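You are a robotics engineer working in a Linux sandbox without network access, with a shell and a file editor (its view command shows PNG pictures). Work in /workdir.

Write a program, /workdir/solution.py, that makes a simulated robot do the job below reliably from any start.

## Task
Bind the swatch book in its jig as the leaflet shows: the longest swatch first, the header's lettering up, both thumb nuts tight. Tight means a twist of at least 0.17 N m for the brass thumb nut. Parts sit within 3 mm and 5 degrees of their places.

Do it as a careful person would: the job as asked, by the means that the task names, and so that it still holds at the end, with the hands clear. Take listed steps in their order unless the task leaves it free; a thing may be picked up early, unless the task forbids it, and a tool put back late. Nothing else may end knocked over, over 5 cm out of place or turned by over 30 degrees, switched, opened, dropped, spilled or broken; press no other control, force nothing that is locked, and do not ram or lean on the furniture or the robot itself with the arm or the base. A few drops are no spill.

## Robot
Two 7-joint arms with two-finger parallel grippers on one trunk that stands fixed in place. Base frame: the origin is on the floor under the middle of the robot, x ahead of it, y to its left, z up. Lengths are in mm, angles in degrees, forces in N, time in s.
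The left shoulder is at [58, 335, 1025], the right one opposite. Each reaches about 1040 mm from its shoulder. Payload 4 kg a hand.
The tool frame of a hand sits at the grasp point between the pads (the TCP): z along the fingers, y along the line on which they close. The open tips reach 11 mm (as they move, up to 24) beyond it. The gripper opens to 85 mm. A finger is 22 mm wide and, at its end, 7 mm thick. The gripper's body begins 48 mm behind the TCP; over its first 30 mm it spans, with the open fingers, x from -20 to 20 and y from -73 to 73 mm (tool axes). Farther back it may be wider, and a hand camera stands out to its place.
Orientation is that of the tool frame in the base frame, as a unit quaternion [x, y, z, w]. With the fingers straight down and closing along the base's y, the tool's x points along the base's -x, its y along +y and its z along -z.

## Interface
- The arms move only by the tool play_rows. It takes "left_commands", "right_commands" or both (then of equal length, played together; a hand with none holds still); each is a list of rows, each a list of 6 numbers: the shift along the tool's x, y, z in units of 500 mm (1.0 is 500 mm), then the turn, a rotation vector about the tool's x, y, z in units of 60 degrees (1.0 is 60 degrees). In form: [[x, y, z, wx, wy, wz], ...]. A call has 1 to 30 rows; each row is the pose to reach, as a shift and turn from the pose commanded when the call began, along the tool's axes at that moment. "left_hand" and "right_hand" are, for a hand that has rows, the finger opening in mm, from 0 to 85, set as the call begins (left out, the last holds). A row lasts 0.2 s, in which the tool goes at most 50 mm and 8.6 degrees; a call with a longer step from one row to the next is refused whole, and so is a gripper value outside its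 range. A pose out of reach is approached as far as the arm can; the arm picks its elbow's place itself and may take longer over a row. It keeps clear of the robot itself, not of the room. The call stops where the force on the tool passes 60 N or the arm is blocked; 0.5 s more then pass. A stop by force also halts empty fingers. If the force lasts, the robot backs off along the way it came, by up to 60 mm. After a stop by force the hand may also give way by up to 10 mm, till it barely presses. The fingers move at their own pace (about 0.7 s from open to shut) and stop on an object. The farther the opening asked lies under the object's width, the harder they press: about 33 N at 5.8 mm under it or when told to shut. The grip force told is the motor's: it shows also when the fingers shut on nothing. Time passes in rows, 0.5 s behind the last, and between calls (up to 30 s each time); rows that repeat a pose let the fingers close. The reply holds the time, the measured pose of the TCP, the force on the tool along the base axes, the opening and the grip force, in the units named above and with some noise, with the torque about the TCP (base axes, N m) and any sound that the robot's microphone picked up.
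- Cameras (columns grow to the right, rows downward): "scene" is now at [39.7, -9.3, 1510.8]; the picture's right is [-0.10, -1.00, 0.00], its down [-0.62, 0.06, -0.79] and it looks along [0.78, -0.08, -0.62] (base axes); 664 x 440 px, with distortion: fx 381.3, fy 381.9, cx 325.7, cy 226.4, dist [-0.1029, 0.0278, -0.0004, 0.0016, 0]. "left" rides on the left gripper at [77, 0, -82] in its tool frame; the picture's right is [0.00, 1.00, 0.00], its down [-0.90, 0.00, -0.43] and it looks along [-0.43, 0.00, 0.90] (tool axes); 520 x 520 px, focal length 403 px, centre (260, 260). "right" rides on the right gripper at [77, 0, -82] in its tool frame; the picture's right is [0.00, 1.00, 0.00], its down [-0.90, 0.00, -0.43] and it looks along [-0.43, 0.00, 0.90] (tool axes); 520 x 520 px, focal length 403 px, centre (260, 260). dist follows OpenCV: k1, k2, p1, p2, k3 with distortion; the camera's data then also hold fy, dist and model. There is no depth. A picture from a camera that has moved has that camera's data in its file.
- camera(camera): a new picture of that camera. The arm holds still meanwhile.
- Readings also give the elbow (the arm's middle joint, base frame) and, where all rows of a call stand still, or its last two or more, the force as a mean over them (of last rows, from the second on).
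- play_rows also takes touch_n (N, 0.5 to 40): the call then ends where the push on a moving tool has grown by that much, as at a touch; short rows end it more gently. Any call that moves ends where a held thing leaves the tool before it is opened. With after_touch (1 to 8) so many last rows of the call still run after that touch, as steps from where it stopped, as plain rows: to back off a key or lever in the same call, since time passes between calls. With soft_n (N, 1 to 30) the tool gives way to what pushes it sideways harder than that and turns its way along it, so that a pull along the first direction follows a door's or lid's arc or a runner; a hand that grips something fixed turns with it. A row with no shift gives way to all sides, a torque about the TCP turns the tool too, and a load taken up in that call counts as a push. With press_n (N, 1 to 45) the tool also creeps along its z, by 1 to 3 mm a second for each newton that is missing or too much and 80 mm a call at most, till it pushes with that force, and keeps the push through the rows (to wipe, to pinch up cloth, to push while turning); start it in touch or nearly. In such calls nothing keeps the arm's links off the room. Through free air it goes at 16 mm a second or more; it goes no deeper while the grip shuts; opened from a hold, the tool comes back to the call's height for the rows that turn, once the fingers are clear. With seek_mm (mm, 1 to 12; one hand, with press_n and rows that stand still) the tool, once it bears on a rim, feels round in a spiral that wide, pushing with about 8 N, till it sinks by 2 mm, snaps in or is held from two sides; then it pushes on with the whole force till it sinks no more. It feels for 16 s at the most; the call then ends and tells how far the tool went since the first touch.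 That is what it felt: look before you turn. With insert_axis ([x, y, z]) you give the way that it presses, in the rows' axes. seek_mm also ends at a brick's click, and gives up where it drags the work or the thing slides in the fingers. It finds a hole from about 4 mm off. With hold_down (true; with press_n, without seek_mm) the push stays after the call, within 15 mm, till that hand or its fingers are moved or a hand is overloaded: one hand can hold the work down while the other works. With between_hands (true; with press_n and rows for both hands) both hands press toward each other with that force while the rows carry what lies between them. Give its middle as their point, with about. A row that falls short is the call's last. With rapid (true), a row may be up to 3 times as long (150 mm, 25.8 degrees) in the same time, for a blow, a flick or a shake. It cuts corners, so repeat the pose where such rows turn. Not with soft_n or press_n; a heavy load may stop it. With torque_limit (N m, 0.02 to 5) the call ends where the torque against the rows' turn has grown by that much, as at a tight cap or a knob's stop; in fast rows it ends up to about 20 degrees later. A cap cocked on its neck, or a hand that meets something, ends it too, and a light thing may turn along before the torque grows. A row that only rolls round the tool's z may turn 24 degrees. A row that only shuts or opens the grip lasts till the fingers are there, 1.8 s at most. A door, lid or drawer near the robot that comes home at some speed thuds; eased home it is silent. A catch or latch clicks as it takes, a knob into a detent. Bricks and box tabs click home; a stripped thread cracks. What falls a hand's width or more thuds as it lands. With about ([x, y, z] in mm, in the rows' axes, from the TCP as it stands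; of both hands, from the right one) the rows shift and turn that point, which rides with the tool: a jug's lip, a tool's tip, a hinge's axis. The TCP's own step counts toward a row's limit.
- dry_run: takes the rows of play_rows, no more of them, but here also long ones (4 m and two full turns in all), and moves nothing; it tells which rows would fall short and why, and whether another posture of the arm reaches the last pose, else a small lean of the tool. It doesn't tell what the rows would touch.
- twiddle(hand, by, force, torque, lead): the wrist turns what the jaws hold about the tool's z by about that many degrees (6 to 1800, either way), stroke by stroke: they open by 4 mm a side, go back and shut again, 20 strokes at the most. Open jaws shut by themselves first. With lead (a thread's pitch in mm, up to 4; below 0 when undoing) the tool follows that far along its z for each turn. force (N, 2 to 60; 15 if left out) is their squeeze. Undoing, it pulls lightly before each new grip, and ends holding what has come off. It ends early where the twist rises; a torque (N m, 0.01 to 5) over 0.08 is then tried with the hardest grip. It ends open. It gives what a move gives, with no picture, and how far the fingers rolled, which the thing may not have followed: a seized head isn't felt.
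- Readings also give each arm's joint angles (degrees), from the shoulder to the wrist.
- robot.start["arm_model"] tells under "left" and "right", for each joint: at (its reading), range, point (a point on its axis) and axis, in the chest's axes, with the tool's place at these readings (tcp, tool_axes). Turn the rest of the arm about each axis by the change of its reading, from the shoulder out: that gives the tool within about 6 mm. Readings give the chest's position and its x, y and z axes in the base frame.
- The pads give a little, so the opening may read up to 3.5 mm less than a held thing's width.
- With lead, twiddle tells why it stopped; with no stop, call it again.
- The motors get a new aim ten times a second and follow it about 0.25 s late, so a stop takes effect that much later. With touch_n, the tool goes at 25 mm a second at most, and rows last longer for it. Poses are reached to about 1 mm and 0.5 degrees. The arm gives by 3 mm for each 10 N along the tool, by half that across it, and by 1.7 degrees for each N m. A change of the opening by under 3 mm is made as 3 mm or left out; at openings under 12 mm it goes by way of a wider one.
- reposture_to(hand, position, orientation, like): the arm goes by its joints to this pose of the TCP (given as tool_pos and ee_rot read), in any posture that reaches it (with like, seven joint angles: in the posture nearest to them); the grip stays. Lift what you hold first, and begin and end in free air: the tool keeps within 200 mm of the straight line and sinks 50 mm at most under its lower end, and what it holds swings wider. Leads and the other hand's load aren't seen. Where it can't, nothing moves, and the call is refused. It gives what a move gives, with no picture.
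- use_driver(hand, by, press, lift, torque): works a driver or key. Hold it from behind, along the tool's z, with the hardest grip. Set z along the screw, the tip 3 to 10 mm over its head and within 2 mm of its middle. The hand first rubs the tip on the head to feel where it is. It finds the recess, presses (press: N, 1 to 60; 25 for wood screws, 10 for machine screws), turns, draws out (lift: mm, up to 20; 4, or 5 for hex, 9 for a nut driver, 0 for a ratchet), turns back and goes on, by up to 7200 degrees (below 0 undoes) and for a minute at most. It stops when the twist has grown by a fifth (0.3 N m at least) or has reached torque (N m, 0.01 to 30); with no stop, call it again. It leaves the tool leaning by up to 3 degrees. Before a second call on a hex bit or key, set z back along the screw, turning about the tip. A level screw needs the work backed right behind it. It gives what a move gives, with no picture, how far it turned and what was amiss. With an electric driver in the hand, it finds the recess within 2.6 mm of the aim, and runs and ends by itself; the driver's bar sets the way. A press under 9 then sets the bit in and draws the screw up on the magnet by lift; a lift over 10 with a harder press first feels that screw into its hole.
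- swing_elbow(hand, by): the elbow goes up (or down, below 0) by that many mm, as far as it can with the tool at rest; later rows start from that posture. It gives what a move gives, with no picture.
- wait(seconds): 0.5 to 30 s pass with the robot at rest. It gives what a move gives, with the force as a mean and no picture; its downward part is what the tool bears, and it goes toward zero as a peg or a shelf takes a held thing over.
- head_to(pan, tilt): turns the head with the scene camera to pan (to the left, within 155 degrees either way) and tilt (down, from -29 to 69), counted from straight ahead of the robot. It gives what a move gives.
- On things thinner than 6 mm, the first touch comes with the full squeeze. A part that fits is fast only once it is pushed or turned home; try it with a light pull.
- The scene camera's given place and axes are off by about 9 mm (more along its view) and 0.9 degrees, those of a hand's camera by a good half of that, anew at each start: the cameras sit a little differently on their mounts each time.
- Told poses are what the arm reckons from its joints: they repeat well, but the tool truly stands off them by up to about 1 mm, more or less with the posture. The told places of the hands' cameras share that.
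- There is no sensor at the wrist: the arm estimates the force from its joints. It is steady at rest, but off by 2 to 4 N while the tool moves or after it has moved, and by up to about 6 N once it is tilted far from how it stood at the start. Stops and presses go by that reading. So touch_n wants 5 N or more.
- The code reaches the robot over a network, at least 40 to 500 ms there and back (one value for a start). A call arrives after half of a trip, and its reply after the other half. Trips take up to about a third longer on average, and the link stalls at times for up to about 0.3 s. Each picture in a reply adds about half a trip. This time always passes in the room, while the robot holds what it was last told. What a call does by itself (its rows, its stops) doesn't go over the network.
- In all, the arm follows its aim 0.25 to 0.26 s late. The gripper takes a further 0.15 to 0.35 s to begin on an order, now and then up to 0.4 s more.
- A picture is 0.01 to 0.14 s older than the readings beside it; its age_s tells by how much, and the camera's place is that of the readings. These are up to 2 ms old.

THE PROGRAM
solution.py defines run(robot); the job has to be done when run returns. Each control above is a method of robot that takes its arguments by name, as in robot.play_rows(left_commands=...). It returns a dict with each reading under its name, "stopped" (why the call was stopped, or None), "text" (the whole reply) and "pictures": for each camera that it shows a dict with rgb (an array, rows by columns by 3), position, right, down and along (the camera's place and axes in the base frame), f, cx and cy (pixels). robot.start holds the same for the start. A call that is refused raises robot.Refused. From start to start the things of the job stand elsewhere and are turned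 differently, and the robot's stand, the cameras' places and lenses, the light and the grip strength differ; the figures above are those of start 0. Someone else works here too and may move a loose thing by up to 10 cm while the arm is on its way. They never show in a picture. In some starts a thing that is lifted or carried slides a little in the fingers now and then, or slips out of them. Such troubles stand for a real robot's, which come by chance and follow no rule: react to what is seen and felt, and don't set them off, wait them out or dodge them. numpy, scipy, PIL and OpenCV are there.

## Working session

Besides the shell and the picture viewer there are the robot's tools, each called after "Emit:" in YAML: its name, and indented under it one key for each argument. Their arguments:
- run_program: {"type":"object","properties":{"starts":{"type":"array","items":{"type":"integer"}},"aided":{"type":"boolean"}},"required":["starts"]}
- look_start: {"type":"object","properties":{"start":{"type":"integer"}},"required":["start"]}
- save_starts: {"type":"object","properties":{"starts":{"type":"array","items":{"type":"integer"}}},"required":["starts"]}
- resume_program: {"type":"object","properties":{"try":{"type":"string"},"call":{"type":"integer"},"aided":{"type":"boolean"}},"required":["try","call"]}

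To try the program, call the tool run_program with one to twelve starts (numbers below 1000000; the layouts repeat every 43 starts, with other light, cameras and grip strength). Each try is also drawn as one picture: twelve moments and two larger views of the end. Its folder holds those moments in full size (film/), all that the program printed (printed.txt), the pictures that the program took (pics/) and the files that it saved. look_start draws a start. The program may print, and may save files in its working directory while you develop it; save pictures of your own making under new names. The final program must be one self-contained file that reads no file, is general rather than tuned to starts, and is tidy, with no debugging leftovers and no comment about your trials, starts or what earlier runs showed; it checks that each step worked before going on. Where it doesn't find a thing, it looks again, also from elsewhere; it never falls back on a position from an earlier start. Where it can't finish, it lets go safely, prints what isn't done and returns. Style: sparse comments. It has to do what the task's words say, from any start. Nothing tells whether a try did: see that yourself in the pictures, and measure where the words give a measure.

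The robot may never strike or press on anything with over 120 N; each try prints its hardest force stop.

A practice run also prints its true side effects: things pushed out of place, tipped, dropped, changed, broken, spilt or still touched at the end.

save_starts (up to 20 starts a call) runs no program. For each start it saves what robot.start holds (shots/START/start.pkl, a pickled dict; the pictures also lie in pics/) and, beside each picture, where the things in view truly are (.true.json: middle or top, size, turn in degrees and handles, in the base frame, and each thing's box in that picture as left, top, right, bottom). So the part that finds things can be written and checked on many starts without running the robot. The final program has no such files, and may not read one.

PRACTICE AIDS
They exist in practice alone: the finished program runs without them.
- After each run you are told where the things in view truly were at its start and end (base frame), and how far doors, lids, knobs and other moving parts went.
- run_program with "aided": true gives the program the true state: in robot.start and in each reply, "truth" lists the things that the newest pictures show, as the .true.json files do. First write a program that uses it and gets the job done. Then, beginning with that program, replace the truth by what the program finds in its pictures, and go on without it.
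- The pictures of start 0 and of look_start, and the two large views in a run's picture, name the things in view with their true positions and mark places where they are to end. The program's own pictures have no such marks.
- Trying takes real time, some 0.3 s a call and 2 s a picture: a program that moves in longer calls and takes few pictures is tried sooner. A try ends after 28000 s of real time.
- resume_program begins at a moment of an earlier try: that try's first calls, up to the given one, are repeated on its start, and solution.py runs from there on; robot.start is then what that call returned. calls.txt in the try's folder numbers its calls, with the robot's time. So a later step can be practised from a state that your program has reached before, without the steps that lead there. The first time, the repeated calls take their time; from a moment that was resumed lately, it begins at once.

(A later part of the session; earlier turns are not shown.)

```bash
cd /workdir; cat > dev/motion0.py <<'EOF'
import numpy as np, pickle
from scipy.spatial.transform import Rotation as Rot
def ori(head=0.0, pitch=0.0, roll=0.0):
    return (Rot.from_euler('z', head, degrees=True) * Rot.from_euler('x', 180+roll, degrees=True) * Rot.from_euler('y', pitch, degrees=True)).as_matrix()
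class Bot:
    def __init__(s, robot):
        s.r = robot; s.last = robot.start; s.log = []
    def pose(s, h):
        return np.array(s.last[h+'_tool_pos'], float), Rot.from_quat(s.last[h+'_ee_rot']).as_matrix()
    def rows(s, h, p, R, step=45., turn=8.):
        p0, R0 = s.pose(h)
        d = R0.T @ (np.asarray(p, float) - p0); w = Rot.from_matrix(R0.T @ R).as_rotvec(degrees=True)
        n = max(1, int(np.ceil(max(np.linalg.norm(d)/step, np.linalg.norm(w)/turn))))
        return [list(d*k/n/500)+list(w*k/n/60) for k in range(1, n+1)]
    def go(s, h, p, R, width=None, step=45., turn=8., hold=0, **kw):
        while True:
            rows = s.rows(h, p, R, step, turn)
            more = len(rows)+hold > 30
            rows = rows[:30-hold] if more else rows+[rows[-1]]*hold
            a = {h+'_commands': rows}
            if width is not None: a[h+'_hand'] = width
            s.last = s.r.play_rows(**a, **kw)
            if s.last['stopped'] or not more: break
        if s.last['stopped']: print('stopped', s.last['stopped'])
        for l in s.last['text'].split('\n'):
            if l.split(':')[0] not in s.last and not l.startswith(('chest','head','truth')) or 'reach' in l: print('  >', l[:300])
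        return s.last
    def show(s, h, tag=''):
        L = s.last
        print(tag, 't', L['time'], 'p', L[h+'_tool_pos'], 'F', L[h+'_contact_force'], 'M', L[h+'_moment'], 'w', L[h+'_width'], 'g', L[h+'_finger_force'], 'q', L[h+'_joint angles'])
    def pic(s, c, tag=''):
        r = s.r.camera(camera=c)
        s.log.append((tag, c, r, {k: v for k, v in s.last.items() if k != 'pictures'}))
        return r['pictures'][c]
    def save(s):
        pickle.dump(s.log, open('log.pkl', 'wb'))
EOF
cat > dev/e1.py <<'EOF'
def run(robot):
    b = Bot(robot)
    T = robot.start['truth']
    th = T['things'] if isinstance(T, dict) else T
    J = np.array([t for t in th if t['name'].startswith('walnut')][0]['centre']) + [80,-50,0]
    J[2] = 0
    r = b.go('right', J+[-200,-400,1000], ori(180))
    h='left'
    b.go(h, [500,200,980], ori(270)); b.show(h)
    b.go(h, [500,200,980], ori(330,20)); b.show(h)
    r = b.go(h, J+[0,80,930], ori(-25,30), hold=2); b.show(h); b.pic(h,'posts'); print(b.log[-1][2].keys())
    r = b.go(h, J+[30,80,840], ori(-25,30), hold=2); b.show(h); b.pic(h,'posts')
    r = b.go(h, J+[30,80,840], ori(-90,30), hold=2); b.show(h); b.pic(h,'posts')
    r = b.go(h, J+[-80,50,830], ori(0,30), hold=2); b.show(h); b.pic(h,'header')
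    r = b.go(h, J+[40,230,830], ori(0,30), hold=2); b.show(h); b.pic(h,'sw')
    r = b.go(h, J+[50,275,795], ori(0,30), hold=2); b.show(h); b.pic(h,'sw')
    nuts = [np.array(t['centre']) for t in th if t['name'].startswith('brass')]
    r = b.go(h, J+[0,230,900], ori(0,30), hold=2)
    n = max(nuts, key=lambda n: n[1])
    b.go(h, n+[0,0,120], ori(-30,30))
    b.go(h, n+[0,0,30], ori(-30,30), hold=2); b.pic(h,'nut')
    b.go(h, n+[0,0,120], ori(-30,30))
    b.go(h, n+[0,0,120], ori(-120,0))
    b.go(h, n+[0,0,120], ori(-180,0))
    b.go(h, n+[0,0,40], ori(-180,-30), hold=2); b.show(h); b.pic(h,'nut')
    b.go(h, n+[0,0,120], ori(-180,0))
    r = b.go(h, J+[30,80,835], ori(-180,-35), hold=2); b.show(h); b.pic(h,'posts')
    r = b.go(h, J+[100,0,900], ori(-180,-45), hold=2); b.show(h); b.pic(h,'leaflet')
    r = b.go(h, J+[160,-60,850], ori(-180,-45), hold=2); b.show(h); b.pic(h,'leaflet')
    b.save()
EOF
cat dev/motion0.py dev/e1.py > solution.py
python3 -c "
exec(open('dev/motion0.py').read())
print(ori(0,30).round(2)); print(ori(180,0).round(2)); print(ori(0,0,10).round(2))"
```

```text
[[ 0.87  0.    0.5 ]
 [ 0.   -1.   -0.  ]
 [ 0.5   0.   -0.87]]
[[-1.  0.  0.]
 [ 0.  1.  0.]
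 [ 0.  0. -1.]]
[[ 1.    0.    0.  ]
 [ 0.   -0.98  0.17]
 [ 0.   -0.17 -0.98]]
```

Emit:
run_program:
  starts: [4]
  aided: true

```text
start 4: the program ran to its end; ended at 45 s after 31 calls; force stops 0; side effects: none; picture: runs/004_start4/film.png
truly, at the start (base frame, mm): blue linen swatch middle [700.0, 195.0, 763.0], turned 180.0 degrees; cream linen swatch middle [700.0, -265.0, 763.0], turned 180.0 degrees; red linen swatch middle [700.0, 105.0, 763.0], turned 180.0 degrees; yellow linen swatch middle [700.0, -355.0, 763.0], turned 180.0 degrees; walnut header middle [620.0, -30.0, 764.0], turned -90.0 degrees; brass thumb nut middle [558.0, -76.0, 759.0], turned 110.0 degrees; brass thumb nut middle [569.0, -206.0, 759.0], turned 36.0 degrees; binding jig middle [700.0, -80.0, 750.0], turned -90.0 degrees; swatch book back middle [730.0, -80.0, 778.0], turned -90.0 degrees
truly, at the end (base frame, mm): blue linen swatch middle [700.0, 195.0, 763.0], turned 180.0 degrees; cream linen swatch middle [700.0, -265.0, 763.0], turned 180.0 degrees; red linen swatch middle [700.0, 105.0, 763.0], turned 180.0 degrees; yellow linen swatch middle [700.0, -355.0, 763.0], turned 180.0 degrees; walnut header middle [620.0, -30.0, 764.0], turned -90.0 degrees; brass thumb nut middle [558.0, -76.0, 759.0], turned 110.0 degrees; brass thumb nut middle [569.0, -206.0, 759.0], turned 36.0 degrees; swatch book leaflet middle [994.0, -81.0, 873.0], turned -88.0 degrees; swatch book back middle [730.0, -80.0, 778.0], turned -90.0 degrees; binding jig middle [700.0, -80.0, 750.0], turned -90.0 degrees; staple strip middle [945.0, -365.0, 749.0], turned -79.0 degrees; staple strip middle [953.0, -390.0, 749.0], turned -82.0 degrees; staple box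 middle [949.0, -391.0, 754.0], turned -81.0 degrees; staple strip middle [961.0, -415.0, 749.0], turned -78.0 degrees; tape measure middle [907.0, 211.0, 773.0], turned -100.0 degrees; staple strip middle [915.0, -470.0, 745.0], turned -88.0 degrees
 t 5.6 p [500.3, 200.1, 980.3] F [0.1, 0.7, 0.1] M [-0.04, 0.09, 0.12] w 85.1 g 0.0 q [11.5, 24.0, -7.1, 88.6, 3.3, 67.6, 70.8]
 t 7.8 p [499.5, 200.0, 980.6] F [-0.2, 1.1, 1.1] M [-0.2, 0.1, 0.08] w 85.1 g 0.3 q [13.4, 12.1, 1.5, 109.6, -10.3, 39.6, 24.6]
 t 10.2 p [700.2, -0.7, 929.9] F [0.2, 1.2, 1.8] M [-0.14, -0.09, -0.26] w 85.1 g 0.0 q [32.2, 42.3, 8.3, 74.0, -7.8, 34.2, 2.8]
dict_keys(['stopped', 'text', 'taken', 'truth', 'pictures'])
 t 12.0 p [729.8, 0.6, 839.5] F [0.4, -0.3, 1.7] M [0.08, 0.15, 0.09] w 85.1 g 0.0 q [29.4, 51.9, 6.0, 72.3, -8.7, 26.1, 4.9]
 t 15.0 p [729.6, -0.6, 839.8] F [0.7, 0.0, -0.6] M [-0.17, 0.19, -0.26] w 85.1 g 0.1 q [6.8, 70.0, -30.8, 37.1, 0.3, 66.7, 73.8]
 t 18.5 p [620.3, -29.7, 831.2] F [-0.2, -0.4, 2.2] M [-0.03, 0.17, 0.07] w 85.1 g 0.1 q [60.8, 50.8, 35.0, 86.1, -16.3, 25.8, -29.3]
 t 20.7 p [740.2, 149.9, 830.2] F [1.2, -1.2, 2.5] M [0.08, 0.37, 0.12] w 85.1 g 0.1 q [30.9, 49.9, 21.8, 82.3, -17.2, 22.0, -6.3]
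 t 22.3 p [750.1, 195.6, 795.1] F [-0.7, -0.6, 1.9] M [0.17, 0.15, -0.07] w 85.1 g 0.2 q [23.3, 52.2, 16.5, 83.8, -17.3, 16.6, -0.9]
 t 37.2 p [557.5, -75.7, 799.0] F [-0.1, -0.6, 2.1] M [-0.04, 0.04, -0.05] w 85.1 g 0.0 q [49.0, 49.3, -1.2, 88.1, 48.8, 31.6, 90.4]
 t 40.9 p [730.0, -1.5, 836.3] F [-0.6, -0.2, 1.9] M [0.0, -0.02, 0.13] w 85.1 g 0.1 q [31.3, 53.9, -4.9, 72.0, 45.8, 31.8, 111.9]
 t 42.7 p [799.2, -79.8, 900.2] F [-0.9, -0.7, 1.4] M [0.1, -0.27, 0.15] w 85.1 g 0.1 q [36.9, 61.1, -3.3, 49.5, 47.0, 40.7, 113.5]
  > left hand out of reach, approached as far as the arm can: row 3 (row 3: joint 4 at its end (1 is at the shoulder); short by 16.0 mm and 0.0 degrees)
 t 44.4 p [850.9, -129.7, 857.8] F [-0.9, -1.0, 2.7] M [0.0, 0.12, 0.33] w 85.1 g 0.0 q [38.6, 85.3, -9.3, 2.1, 40.7, 58.8, 132.8]
```

```bash
cd /workdir; ls runs/004_start4 runs/004_start4/pics; cat runs/004_start4/calls.txt | head -8 | cut -c1-200; cat > dev/mont.py <<'EOF'
import sys
from PIL import Image
def mont(files, out, cols=3, scale=1.0):
    ims=[Image.open(f).convert('RGB') for f in files]
    w=max(i.width for i in ims); h=max(i.height for i in ims)
    w=int(w*scale); h=int(h*scale)
    W=Image.new('RGB',(w*cols,h*((len(ims)+cols-1)//cols)))
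    for j,i in enumerate(ims): W.paste(i.resize((int(i.width*scale),int(i.height*scale)),Image.LANCZOS),(w*(j%cols),h*(j//cols)))
    W.save(out)
if __name__=='__main__':
    mont(sys.argv[4:],sys.argv[1],int(sys.argv[2]),float(sys.argv[3]))
EOF
python3 dev/mont.py pics/a.png 4 1 $(ls runs/004_start4/pics/*left.png | tail -n 11)
```

```text
runs/004_start4:
calls.txt
film
film.png
log.pkl
pics
printed.txt
solution.py

runs/004_start4/pics:
000_left.json
000_left.png
000_right.json
000_right.png
000_scene.json
000_scene.png
006_left.json
006_left.png
009_left.json
009_left.png
011_left.json
011_left.png
014_left.json
014_left.png
016_left.json
016_left.png
018_left.json
018_left.png
023_left.json
023_left.png
030_left.json
030_left.png
034_left.json
034_left.png
036_left.json
036_left.png
038_left.json
038_left.png
1 2.6 s play_rows
2 5.6 s play_rows
3 7.8 s play_rows
4 10.2 s play_rows
5 10.3 s camera
6 12.0 s play_rows
7 12.1 s camera
8 15.0 s play_rows
```

View /workdir/pics/a.png

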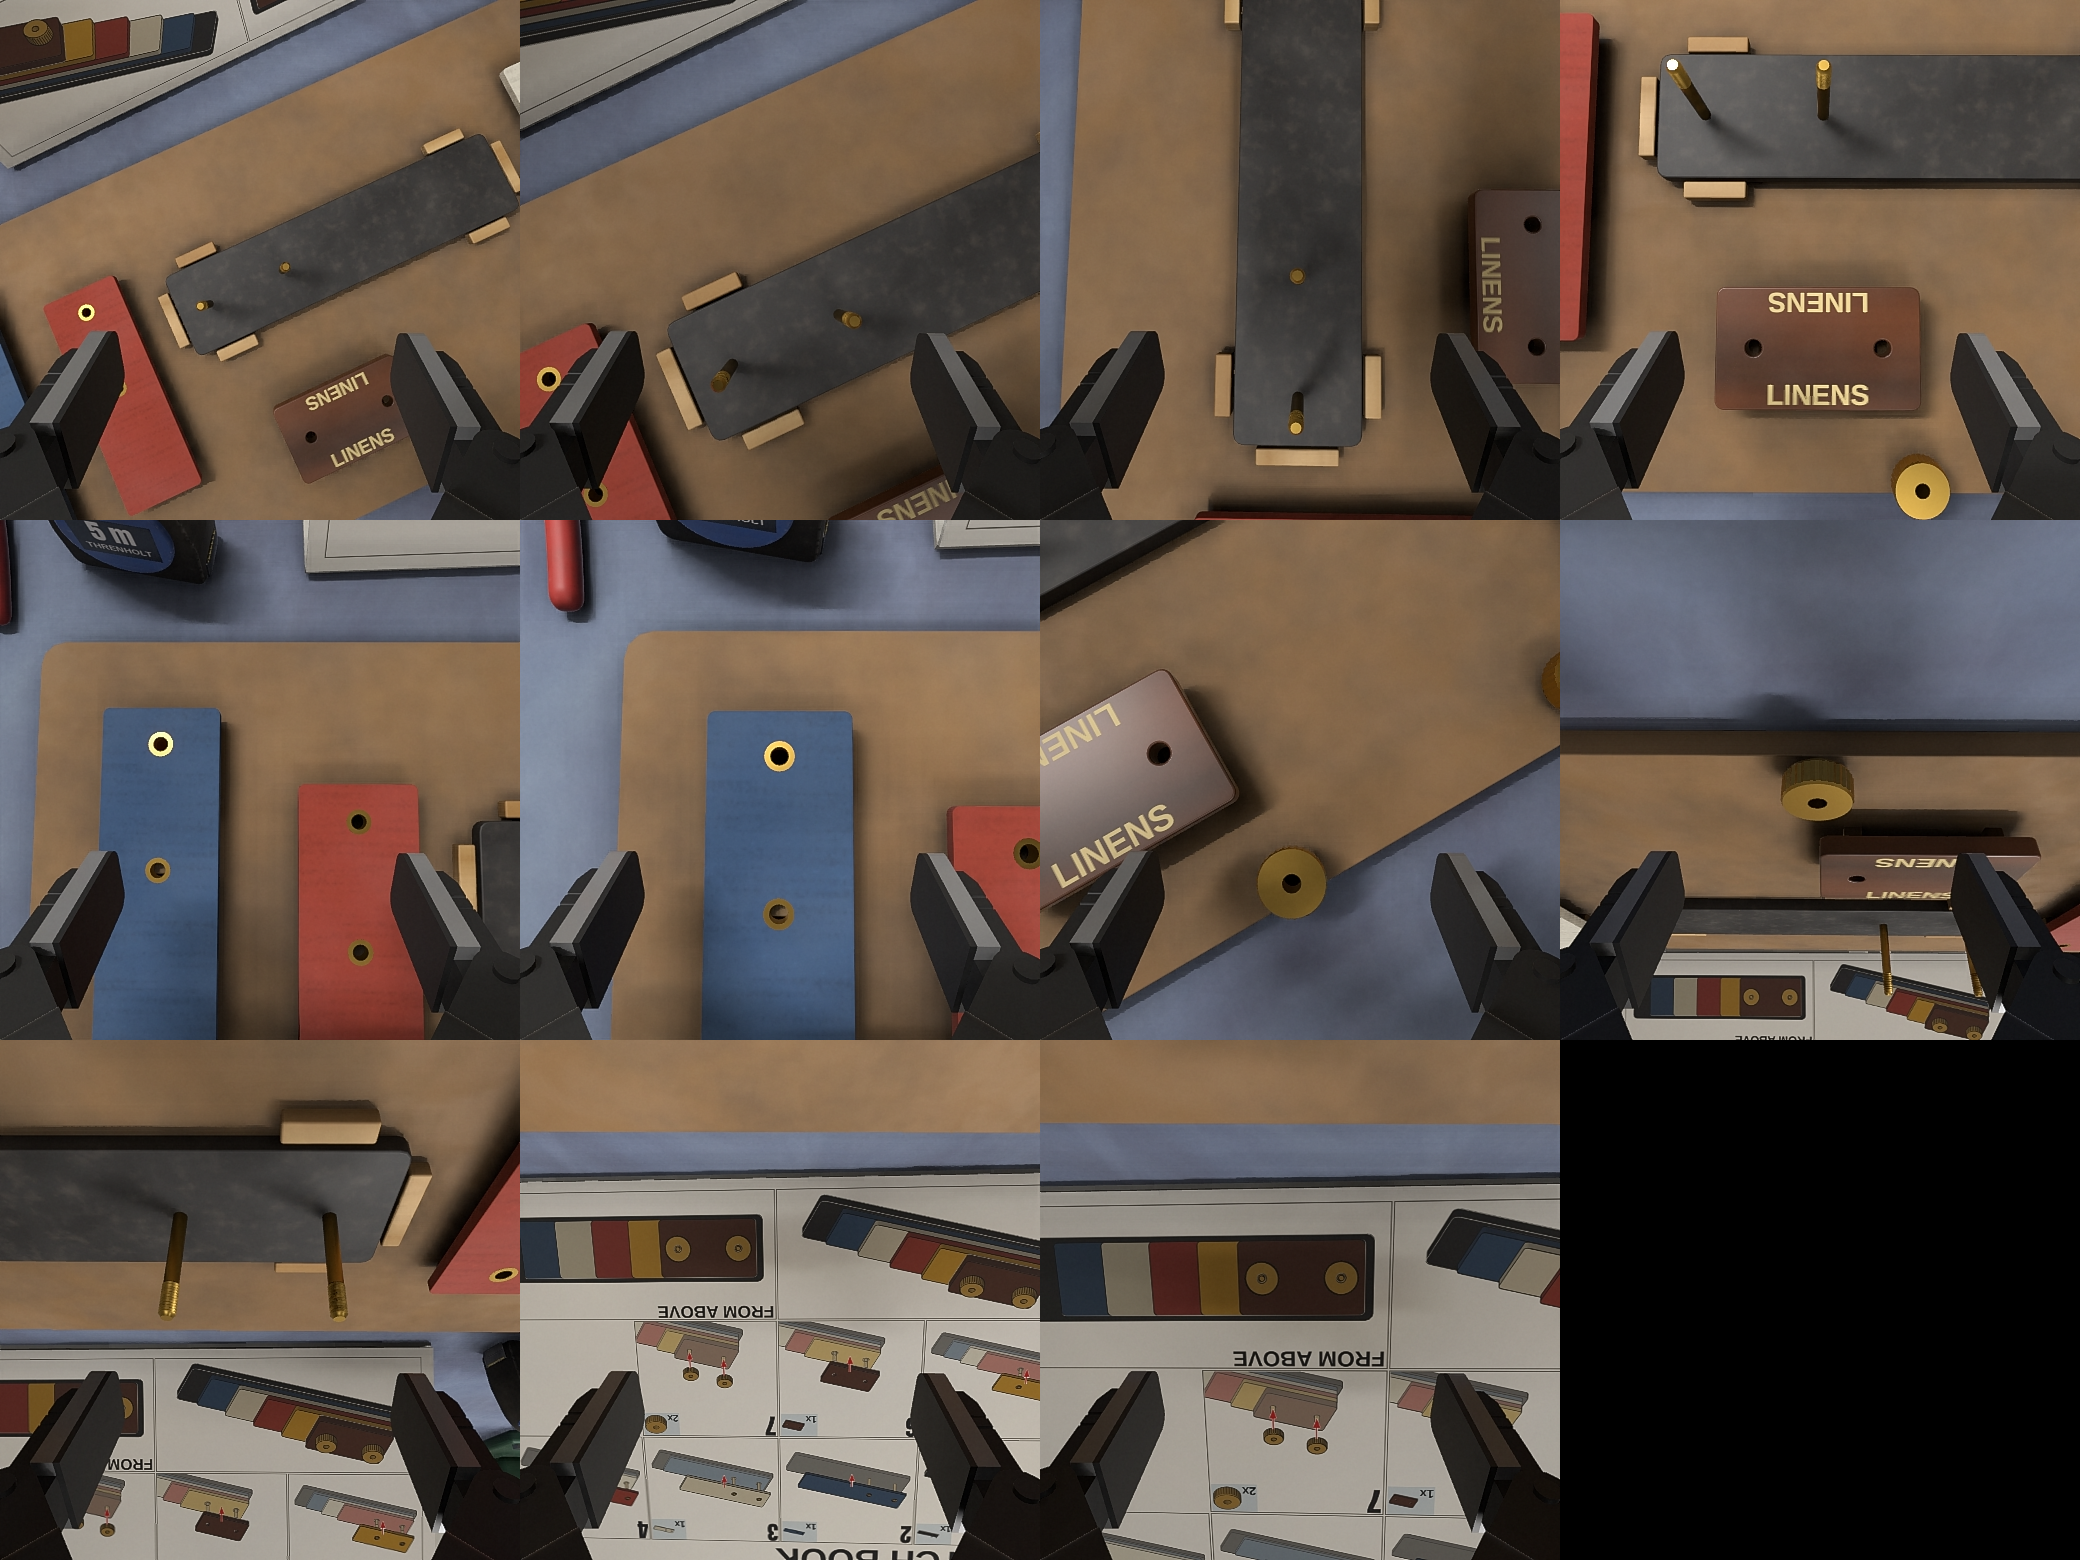

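```bash
cd /workdir; python3 -c "
from PIL import Image
P='runs/004_start4/pics/'
items=[('030',(200,210,320,330)),('034',(130,160,250,300)),('018',(200,180,320,300)),('018',(200,330,320,450)),('014',(160,300,260,400)),('023',(190,300,310,420)),('014',(220,40,320,140)),('038',(160,370,310,510))]
W=Image.new('RGB',(480*4,560*2))
for j,(n,b) in enumerate(items):
    im=Image.open(P+n+'_left.png').crop(b); W.paste(im.resize((480,int(480*im.height/im.width)),Image.BICUBIC),(480*(j%4),560*(j//4)))
W.save('pics/a.png')
"; cat runs/004_start4/pics/{018,014,030,034,023,011}_left.json
```

```text
{"position": [776.8, 195.6, 904.4], "right": [-0.0002, -1.0, -0.0006], "down": [-0.9971, 0.0002, -0.0764], "along": [0.0764, 0.0005, -0.9971], "f": 403.3, "cx": 260.0, "cy": 260.0, "age_s": 0.093}{"position": [647.1, -28.8, 940.3], "right": [-0.0018, -1.0, 0.0074], "down": [-0.9972, 0.0013, -0.0744], "along": [0.0744, -0.0075, -0.9972], "f": 403.3, "cx": 260.0, "cy": 260.0, "age_s": 0.098}{"position": [450.8, -75.7, 831.5], "right": [-0.001, 1.0, 0.0004], "down": [0.5685, 0.0003, 0.8227], "along": [0.8227, 0.0011, -0.5685], "f": 403.3, "cx": 260.0, "cy": 260.0, "age_s": 0.078}{"position": [620.8, -1.4, 859.4], "right": [0.0006, 1.0, -0.0001], "down": [0.4943, -0.0002, 0.8693], "along": [0.8693, -0.0005, -0.4943], "f": 403.3, "cx": 260.0, "cy": 260.0, "age_s": 0.092}{"position": [580.4, -89.7, 898.5], "right": [-0.5016, -0.8651, 0.0045], "down": [-0.8627, 0.4998, -0.0773], "along": [0.0646, -0.0426, -0.997], "f": 403.3, "cx": 260.0, "cy": 260.0, "age_s": 0.089}{"position": [730.0, -26.4, 948.9], "right": [-1.0, -0.0045, -0.0015], "down": [-0.0044, 0.9971, -0.076], "along": [0.0019, -0.076, -0.9971], "f": 403.3, "cx": 260.0, "cy": 260.0, "age_s": 0.084}
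```

View /workdir/pics/a.png

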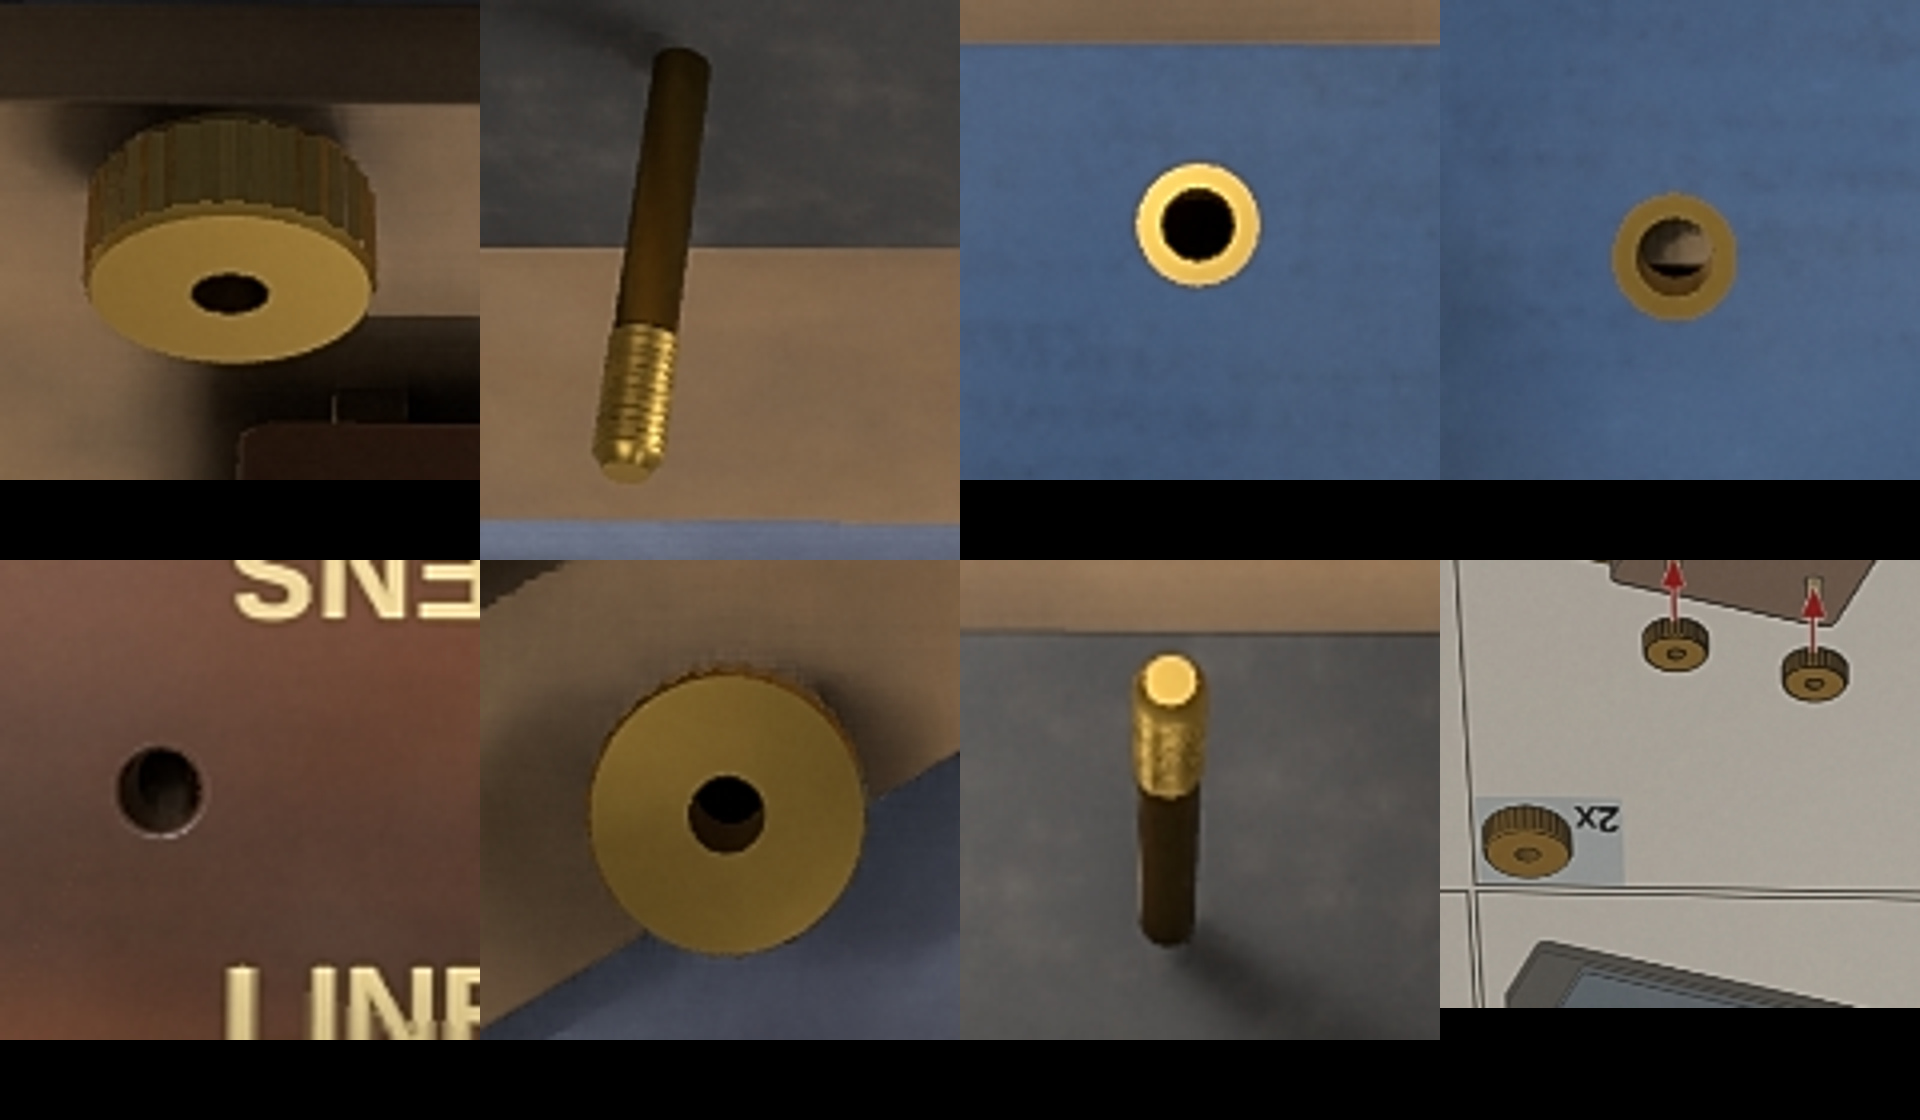

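```bash
cd /workdir; cat >> dev/motion0.py <<'EOF'
def ext(w):
    return 11 + np.sqrt(57.5**2 - (37-(85-w)/2)**2) - 44
def things(r, name):
    T = r['truth']; T = T['things'] if isinstance(T, dict) else T
    return [t for t in T if t['name'].startswith(name)]
def brief(r, name):
    return [(t['centre'], t['yaw'], t['tilt']) for t in things(r, name)]
def extra(r):
    return [l[:400] for l in r['text'].split('\n') if l.split(':')[0] not in r and not l.startswith(('chest','head','truth'))]
def settle(b, h, p, R, n=3):
    for i in range(n):
        b.go(h, p, R, hold=1)
        p1, R1 = b.pose(h)
        e = np.linalg.norm(p1-p); a = np.degrees(Rot.from_matrix(R1.T@R).magnitude())
        print('   err', (p1-p).round(2), round(a, 2))
        if e < 0.25 and a < 0.15: break
EOF
cat > dev/e2.py <<'EOF'
def run(robot):
    b = Bot(robot)
    J = np.array(things(robot.start,'walnut')[0]['centre']) + [80,-50,0]; J[2] = 0
    n = max([np.array(t['centre']) for t in things(robot.start,'brass')], key=lambda n: n[1])
    b.go('right', J+[-200,-400,1000], ori(180))
    h='left'
    b.go(h, [500,200,950], ori(270)); b.go(h, [500,200,900], ori(-60))
    # finger length by touch on the board
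    for w, th in ((0,0),(25,0),(54,0),(85,0),(54,30),(54,45)):
        R = ori(0, th); q = J+[-95,130,0]
        low = ext(w)*np.cos(np.radians(th)) + 11*np.sin(np.radians(th))
        b.go(h, q+[0,0,752+low+25], R, width=w, hold=3)
        b.go(h, q+[0,0,752+low+4], R, hold=2); b.show(h,'before')
        r = b.go(h, q+[0,0,752+low-4], R, step=1.0, touch_n=5); b.show(h,'touch')
        b.last = robot.wait(seconds=0.6); b.show(h,'wait'); print('expected z', 752+low, w, th)
        b.go(h, q+[0,0,752+low+25], R)
    R = ori(-60)
    b.go(h, n+[0,0,70], R, width=40, hold=3)
    settle(b, h, np.array([n[0],n[1],756+24.]), R)
    b.pic(h)
    b.go(h, *b.pose(h), width=0, hold=5); b.show(h,'grip')
    b.pic(h)
    b.go(h, n+[0,0,90], R)
    P = J+[30,106,0]
    settle(b, h, P+[0,0,804+28+5.], R); b.pic(h); print(brief(b.log[-1][2],'brass'))
    b.go(h, P+[0,0,804+28-10], R, step=1.0, touch_n=5); b.show(h,'touch'); b.pic(h); print(brief(b.log[-1][2],'brass'))
    b.last = r = robot.play_rows(left_commands=[[0]*6]*3, press_n=8, seek_mm=4); print(extra(r)); b.show(h,'seek'); b.pic(h); print(brief(b.log[-1][2],'brass'))
    for i in range(6):
        b.last = r = robot.twiddle(hand=h, by=720, lead=1.0, torque=0.25); print(extra(r)); b.show(h,'tw'); b.pic(h); print(brief(b.log[-1][2],'brass'))
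    b.go(h, P+[0,0,900], R, width=50)
    b.pic(h)
    b.save()
EOF
cat dev/motion0.py dev/e2.py > solution.py
```

```text
(no output)
```

Emit:
run_program:
  starts: [1]
  aided: true

```text
start 1: the program ran to its end; ended at 300 s after 63 calls; force stops 0; side effects: none; picture: runs/005_start1/film.png
truly, at the start (base frame, mm): blue linen swatch middle [650.0, 195.0, 763.0], turned 180.0 degrees; cream linen swatch middle [650.0, -265.0, 763.0], turned 180.0 degrees; red linen swatch middle [650.0, 105.0, 763.0], turned 180.0 degrees; yellow linen swatch middle [650.0, -355.0, 763.0], turned 180.0 degrees; walnut header middle [570.0, -30.0, 764.0], turned -90.0 degrees; brass thumb nut middle [535.0, 121.0, 759.0], turned -32.0 degrees; brass thumb nut middle [744.0, -333.0, 759.0], turned -142.0 degrees; binding jig middle [650.0, -80.0, 750.0], turned -90.0 degrees; swatch book back middle [680.0, -80.0, 778.0], turned -90.0 degrees
truly, at the end (base frame, mm): blue linen swatch middle [650.0, 195.0, 763.0], turned 180.0 degrees; cream linen swatch middle [650.0, -265.0, 763.0], turned 180.0 degrees; red linen swatch middle [651.0, 107.0, 763.0], turned -177.0 degrees; yellow linen swatch middle [650.0, -355.0, 763.0], turned 180.0 degrees; walnut header middle [571.0, -34.0, 764.0], turned -87.0 degrees; brass thumb nut middle [680.0, 24.0, 800.0], turned -31.0 degrees; brass thumb nut middle [744.0, -333.0, 759.0], turned -142.0 degrees; swatch book back middle [680.0, -81.0, 778.0], turned -90.0 degrees; binding jig middle [650.0, -80.0, 750.0], turned -90.0 degrees; tape measure middle [888.0, 198.0, 773.0], turned -119.0 degrees; swatch book leaflet middle [968.0, -87.0, 873.0], turned -89.0 degrees; pliers middle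 [900.0, 316.0, 748.0], turned 5.0 degrees
 52.0, 772.8] F [0.0, 2.2, 1.1] M [0.02, -0.36, 0.19] w 54.1 g 0.0 q [73.8, 57.1, 42.0, 118.3, -7.4, -15.6, -48.9]
wait t 52.1 p [554.1, 52.0, 772.7] F [-0.1, 2.2, 1.6] M [0.02, -0.32, 0.21] w 54.1 g 0.2 q [73.8, 57.1, 42.0, 118.3, -7.4, -15.5, -48.9]
expected z 774.1530660838256 54 45
   err [-0.3 -0.3 -0.6] 0.26
   err [0.  0.5 0.8] 0.26
   err [ 0.  -0.8 -0.8] 0.26
grip t 62.5 p [535.1, 120.2, 779.4] F [0.2, 0.2, 0.5] M [0.01, -0.19, 0.1] w 24.7 g 34.6 q [9.6, 48.9, -23.7, 89.9, 24.5, 46.3, 16.8]
   err [ 0.2 -0.8  0.5] 0.46
   err [0.5 0.2 0. ] 0.34
   err [-0.5  0.6  0.5] 0.27
[([680.0, 27.0, 818.0], -32.0, 1), ([744.0, -333.0, 759.0], -142.0, 0)]
stopped stopped in row 13 (left hand): the force on the tool changed by as much as was asked; the commanded pose now lies on the row's line, as far along as the tool got
touch t 71.2 p [679.9, 26.2, 830.4] F [-0.1, -1.0, 1.0] M [0.25, -0.16, 0.17] w 24.7 g 34.5 q [19.8, 67.2, -24.3, 35.2, 22.4, 80.3, 26.3]
[([680.0, 27.0, 811.0], -31.0, 1), ([744.0, -333.0, 759.0], -142.0, 0)]
[]
seek t 76.6 p [677.7, 22.8, 825.0] F [1.2, -0.6, 0.5] M [0.19, -0.12, 0.1] w 24.7 g 34.4 q [20.1, 66.8, -23.8, 37.1, 22.4, 78.5, 25.4]
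[([679.0, 23.0, 806.0], -31.0, 0), ([744.0, -333.0, 759.0], -142.0, 0)]
[]
tw t 136.6 p [679.7, 24.3, 822.5] F [-0.5, -0.2, 0.3] M [0.03, -0.25, 0.1] w 36.4 g 0.1 q [23.8, 65.3, -9.8, 38.1, 10.1, 76.3, 29.9]
[([681.0, 25.0, 804.0], -30.0, 0), ([744.0, -333.0, 759.0], -142.0, 0)]
[]
tw t 197.6 p [678.7, 25.3, 822.0] F [-0.2, -0.5, 0.1] M [0.02, -0.27, 0.08] w 37.7 g 0.1 q [25.0, 64.6, -6.1, 39.3, 7.4, 75.4, 30.6]
[([680.0, 26.0, 802.0], -29.0, 0), ([744.0, -333.0, 759.0], -142.0, 0)]
[]
tw t 258.5 p [678.0, 24.5, 821.8] F [0.5, -0.4, 0.1] M [0.12, 0.0, 0.11] w 37.7 g 0.0 q [25.4, 64.4, -5.4, 39.9, 7.0, 74.8, 31.1]
[([679.0, 26.0, 800.0], -26.0, 0), ([744.0, -333.0, 759.0], -142.0, 0)]
[]
tw t 270.6 p [678.7, 24.8, 822.4] F [0.7, -1.3, -0.8] M [0.29, -0.08, -0.03] w 37.7 g 0.0 q [25.1, 64.7, -6.9, 39.3, 8.6, 75.5, 39.6]
[([680.0, 26.0, 800.0], -31.0, 0), ([744.0, -333.0, 759.0], -142.0, 0)]
[]
tw t 283.8 p [678.8, 25.4, 823.0] F [0.6, -0.2, -1.2] M [0.1, -0.18, 0.26] w 37.7 g 0.0 q [23.6, 64.7, -11.1, 39.5, 12.0, 75.3, 61.5]
[([680.0, 24.0, 800.0], -31.0, 0), ([744.0, -333.0, 759.0], -142.0, 0)]
[]
tw t 296.8 p [679.1, 25.8, 822.9] F [-0.8, -0.1, -0.1] M [0.17, -0.41, 0.0] w 36.9 g 0.1 q [22.9, 65.3, -14.2, 38.8, 15.3, 76.2, 80.0]
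[([680.0, 24.0, 800.0], -31.0, 0), ([744.0, -333.0, 759.0], -142.0, 0)]
```

```bash
cd /workdir; cat runs/005*/printed.txt | cut -c1-420
```

```text
before t 10.6 p [555.0, 49.7, 780.3] F [0.4, -0.1, 0.2] M [0.2, -0.1, 0.04] w 0.0 g 26.8 q [33.0, 50.9, 6.7, 78.9, -6.7, 50.6, -24.4]
touch t 13.1 p [555.6, 49.8, 774.3] F [-0.8, 0.3, 4.0] M [0.18, -0.18, 0.19] w 0.0 g 26.8 q [33.0, 51.4, 6.8, 79.0, -6.9, 50.0, -24.7]
wait t 14.4 p [555.6, 49.7, 774.3] F [-0.9, 0.1, 4.2] M [0.18, -0.18, 0.18] w 0.0 g 27.2 q [33.0, 51.5, 6.8, 78.9, -6.9, 50.0, -24.7]
expected z 776.2363520850167 0 0
before t 18.1 p [555.2, 49.6, 780.1] F [-0.8, 1.0, 0.2] M [0.02, -0.29, 0.11] w 24.7 g 0.0 q [33.3, 51.0, 6.8, 78.7, -6.4, 50.8, -24.7]
touch t 20.6 p [555.3, 49.6, 774.4] F [-1.7, -0.2, 3.3] M [-0.04, -0.22, 0.04] w 24.7 g 0.2 q [32.8, 51.4, 6.4, 79.0, -6.8, 49.9, -24.2]
wait t 21.9 p [555.3, 49.6, 774.4] F [-1.7, -0.3, 3.3] M [-0.02, -0.2, 0.03] w 24.7 g 0.0 q [32.8, 51.4, 6.4, 79.0, -6.8, 49.9, -24.2]
expected z 776.0723225390382 25 0
before t 25.5 p [555.4, 50.4, 777.0] F [0.2, 1.8, 1.9] M [0.03, -0.14, 0.13] w 54.1 g 0.1 q [32.4, 51.2, 6.2, 79.0, -6.8, 50.2, -24.0]
stopped stopped in row 9 (left hand): the force on the tool changed by as much as was asked; the commanded pose now lies on the row's line, as far along as the tool got
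touch t 28.2 p [555.4, 50.8, 772.0] F [0.4, 2.1, 1.4] M [0.18, -0.3, 0.1] w 54.1 g 0.0 q [32.7, 51.6, 6.4, 79.2, -6.6, 49.6, -24.3]
wait t 29.4 p [555.4, 50.4, 772.1] F [0.1, 2.1, 1.8] M [0.14, -0.29, 0.08] w 54.1 g 0.1 q [32.8, 51.6, 6.4, 79.1, -6.7, 49.7, -24.4]
expected z 772.3291665038935 54 0
before t 33.3 p [555.3, 44.2, 774.9] F [-5.1, -3.2, 12.9] M [-0.4, -0.15, -0.04] w 86.3 g 3.9 q [32.1, 51.2, 5.4, 79.3, -7.2, 49.0, -23.6]
stopped stopped in row 6 (left hand): the force on the tool changed by as much as was asked; the commanded pose now lies on the row's line, as far along as the tool got
touch t 35.1 p [555.7, 43.3, 775.7] F [-1.5, 0.0, 2.4] M [-0.09, -0.25, -0.11] w 85.5 g 2.0 q [32.1, 51.1, 5.3, 79.3, -7.3, 49.0, -23.6]
wait t 36.3 p [555.7, 43.4, 775.9] F [-1.4, 0.0, 2.1] M [-0.04, -0.27, -0.13] w 85.5 g 0.8 q [32.2, 51.1, 5.4, 79.2, -7.3, 49.1, -23.7]
expected z 763.0142022533636 85 0
before t 40.6 p [554.8, 50.6, 780.0] F [-0.2, 0.8, 2.5] M [0.04, -0.23, 0.14] w 54.1 g 0.0 q [57.6, 46.6, 27.5, 109.0, 0.6, 4.3, -42.5]
stopped stopped in row 8 (left hand): the force on the tool changed by as much as was asked; the commanded pose now lies on the row's line, as far along as the tool got
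touch t 42.9 p [554.8, 51.6, 775.1] F [0.7, 2.4, 2.0] M [0.1, -0.01, 0.19] w 54.1 g 0.1 q [57.3, 47.2, 27.2, 108.7, 0.4, 4.5, -42.6]
wait t 44.1 p [554.7, 50.6, 775.6] F [0.8, 2.1, 2.1] M [0.1, -0.02, 0.22] w 54.1 g 0.1 q [57.5, 47.2, 27.3, 108.6, 0.4, 4.6, -42.6]
expected z 775.1055746301355 54 30
before t 48.2 p [555.6, 50.2, 779.7] F [1.0, 0.4, 2.3] M [0.2, -0.14, 0.19] w 54.1 g 0.1 q [73.9, 56.3, 42.3, 118.6, -7.0, -15.9, -48.8]
stopped stopped in row 10 (left hand): the force on the tool changed by as much as was asked; the commanded pose now lies on the row's line, as far along as the tool got
touch t 50.9 p [554.1, 52.0, 772.8] F [0.0, 2.2, 1.1] M [0.02, -0.36, 0.19] w 54.1 g 0.0 q [73.8, 57.1, 42.0, 118.3, -7.4, -15.6, -48.9]
wait t 52.1 p [554.1, 52.0, 772.7] F [-0.1, 2.2, 1.6] M [0.02, -0.32, 0.21] w 54.1 g 0.2 q [73.8, 57.1, 42.0, 118.3, -7.4, -15.5, -48.9]
expected z 774.1530660838256 54 45
   err [-0.3 -0.3 -0.6] 0.26
   err [0.  0.5 0.8] 0.26
   err [ 0.  -0.8 -0.8] 0.26
grip t 62.5 p [535.1, 120.2, 779.4] F [0.2, 0.2, 0.5] M [0.01, -0.19, 0.1] w 24.7 g 34.6 q [9.6, 48.9, -23.7, 89.9, 24.5, 46.3, 16.8]
   err [ 0.2 -0.8  0.5] 0.46
   err [0.5 0.2 0. ] 0.34
   err [-0.5  0.6  0.5] 0.27
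[([680.0, 27.0, 818.0], -32.0, 1), ([744.0, -333.0, 759.0], -142.0, 0)]
stopped stopped in row 13 (left hand): the force on the tool changed by as much as was asked; the commanded pose now lies on the row's line, as far along as the tool got
touch t 71.2 p [679.9, 26.2, 830.4] F [-0.1, -1.0, 1.0] M [0.25, -0.16, 0.17] w 24.7 g 34.5 q [19.8, 67.2, -24.3, 35.2, 22.4, 80.3, 26.3]
[([680.0, 27.0, 811.0], -31.0, 1), ([744.0, -333.0, 759.0], -142.0, 0)]
[]
seek t 76.6 p [677.7, 22.8, 825.0] F [1.2, -0.6, 0.5] M [0.19, -0.12, 0.1] w 24.7 g 34.4 q [20.1, 66.8, -23.8, 37.1, 22.4, 78.5, 25.4]
[([679.0, 23.0, 806.0], -31.0, 0), ([744.0, -333.0, 759.0], -142.0, 0)]
[]
tw t 136.6 p [679.7, 24.3, 822.5] F [-0.5, -0.2, 0.3] M [0.03, -0.25, 0.1] w 36.4 g 0.1 q [23.8, 65.3, -9.8, 38.1, 10.1, 76.3, 29.9]
[([681.0, 25.0, 804.0], -30.0, 0), ([744.0, -333.0, 759.0], -142.0, 0)]
[]
tw t 197.6 p [678.7, 25.3, 822.0] F [-0.2, -0.5, 0.1] M [0.02, -0.27, 0.08] w 37.7 g 0.1 q [25.0, 64.6, -6.1, 39.3, 7.4, 75.4, 30.6]
[([680.0, 26.0, 802.0], -29.0, 0), ([744.0, -333.0, 759.0], -142.0, 0)]
[]
tw t 258.5 p [678.0, 24.5, 821.8] F [0.5, -0.4, 0.1] M [0.12, 0.0, 0.11] w 37.7 g 0.0 q [25.4, 64.4, -5.4, 39.9, 7.0, 74.8, 31.1]
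[([679.0, 26.0, 800.0], -26.0, 0), ([744.0, -333.0, 759.0], -142.0, 0)]
[]
tw t 270.6 p [678.7, 24.8, 822.4] F [0.7, -1.3, -0.8] M [0.29, -0.08, -0.03] w 37.7 g 0.0 q [25.1, 64.7, -6.9, 39.3, 8.6, 75.5, 39.6]
[([680.0, 26.0, 800.0], -31.0, 0), ([744.0, -333.0, 759.0], -142.0, 0)]
[]
tw t 283.8 p [678.8, 25.4, 823.0] F [0.6, -0.2, -1.2] M [0.1, -0.18, 0.26] w 37.7 g 0.0 q [23.6, 64.7, -11.1, 39.5, 12.0, 75.3, 61.5]
[([680.0, 24.0, 800.0], -31.0, 0), ([744.0, -333.0, 759.0], -142.0, 0)]
[]
tw t 296.8 p [679.1, 25.8, 822.9] F [-0.8, -0.1, -0.1] M [0.17, -0.41, 0.0] w 36.9 g 0.1 q [22.9, 65.3, -14.2, 38.8, 15.3, 76.2, 80.0]
[([680.0, 24.0, 800.0], -31.0, 0), ([744.0, -333.0, 759.0], -142.0, 0)]
```

```bash
cd /workdir; python3 -c "
import pickle
L=pickle.load(open('runs/005_start1/log.pkl','rb'))
for i,(tag,c,r,last) in enumerate(L):
    if i in (3,4,5,7,8,9): print(i, [l[:330] for l in last['text'].split('\n') if not l.startswith(('left_','right_','chest','head','time'))], [k for k in last if not k.startswith(('left_','right_','chest','head','time'))])
print(L[0][2]['text'][:300], L[0][2]['taken'])
"; ls runs/005_start1/pics | grep png | tr '\n' ' '; python3 dev/mont.py pics/a.png 4 0.8 $(ls runs/005_start1/pics/*left.png | sed -n '2,8p;$p')
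```

```text
3 ["left joints allow a turn about the tool's z of: [150.0, -210.0]", "stopped in row 13 (left hand): the force on the tool changed by as much as was asked; the commanded pose now lies on the row's line, as far along as the tool got"] ['stopped', 'text', "left joints allow a turn about the tool's z of", 'stopped in row 13 (left hand)', 'truth']
4 ["left joints allow a turn about the tool's z of: [160.0, -220.0]", 'the left tool went since the first touch: [-2.3, -3.5, -5.2]', 'stopped in row 3 (left hand): it sank and bears again, or is held from two sides; the commanded pose is now the measured one'] ['stopped', 'text', "left joints allow a turn about the tool's z of", 'the left tool went since the first touch', 'stopped in row 3 (left hand)', 'truth']
5 ['fingers rolled: 720.0', 'strokes: 6'] ['stopped', 'text', 'fingers rolled', 'strokes', 'truth']
7 ['fingers rolled: 720.0', 'strokes: 6'] ['stopped', 'text', 'fingers rolled', 'strokes', 'truth']
8 ['fingers rolled: 2.0', 'strokes: 2', 'stopped: the twist at the wrist rose to the torque asked for'] ['stopped', 'text', 'fingers rolled', 'strokes', 'truth']
9 ['fingers rolled: 20.0', 'strokes: 2', 'stopped: the twist at the wrist rose to the torque asked for'] ['stopped', 'text', 'fingers rolled', 'strokes', 'truth']
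taken 
000_left.png 000_right.png 000_scene.png 048_left.png 051_left.png 057_left.png 059_left.png 062_left.png 065_left.png 068_left.png 071_left.png 073_left.png 076_left.png 078_left.png 081_left.png 
```

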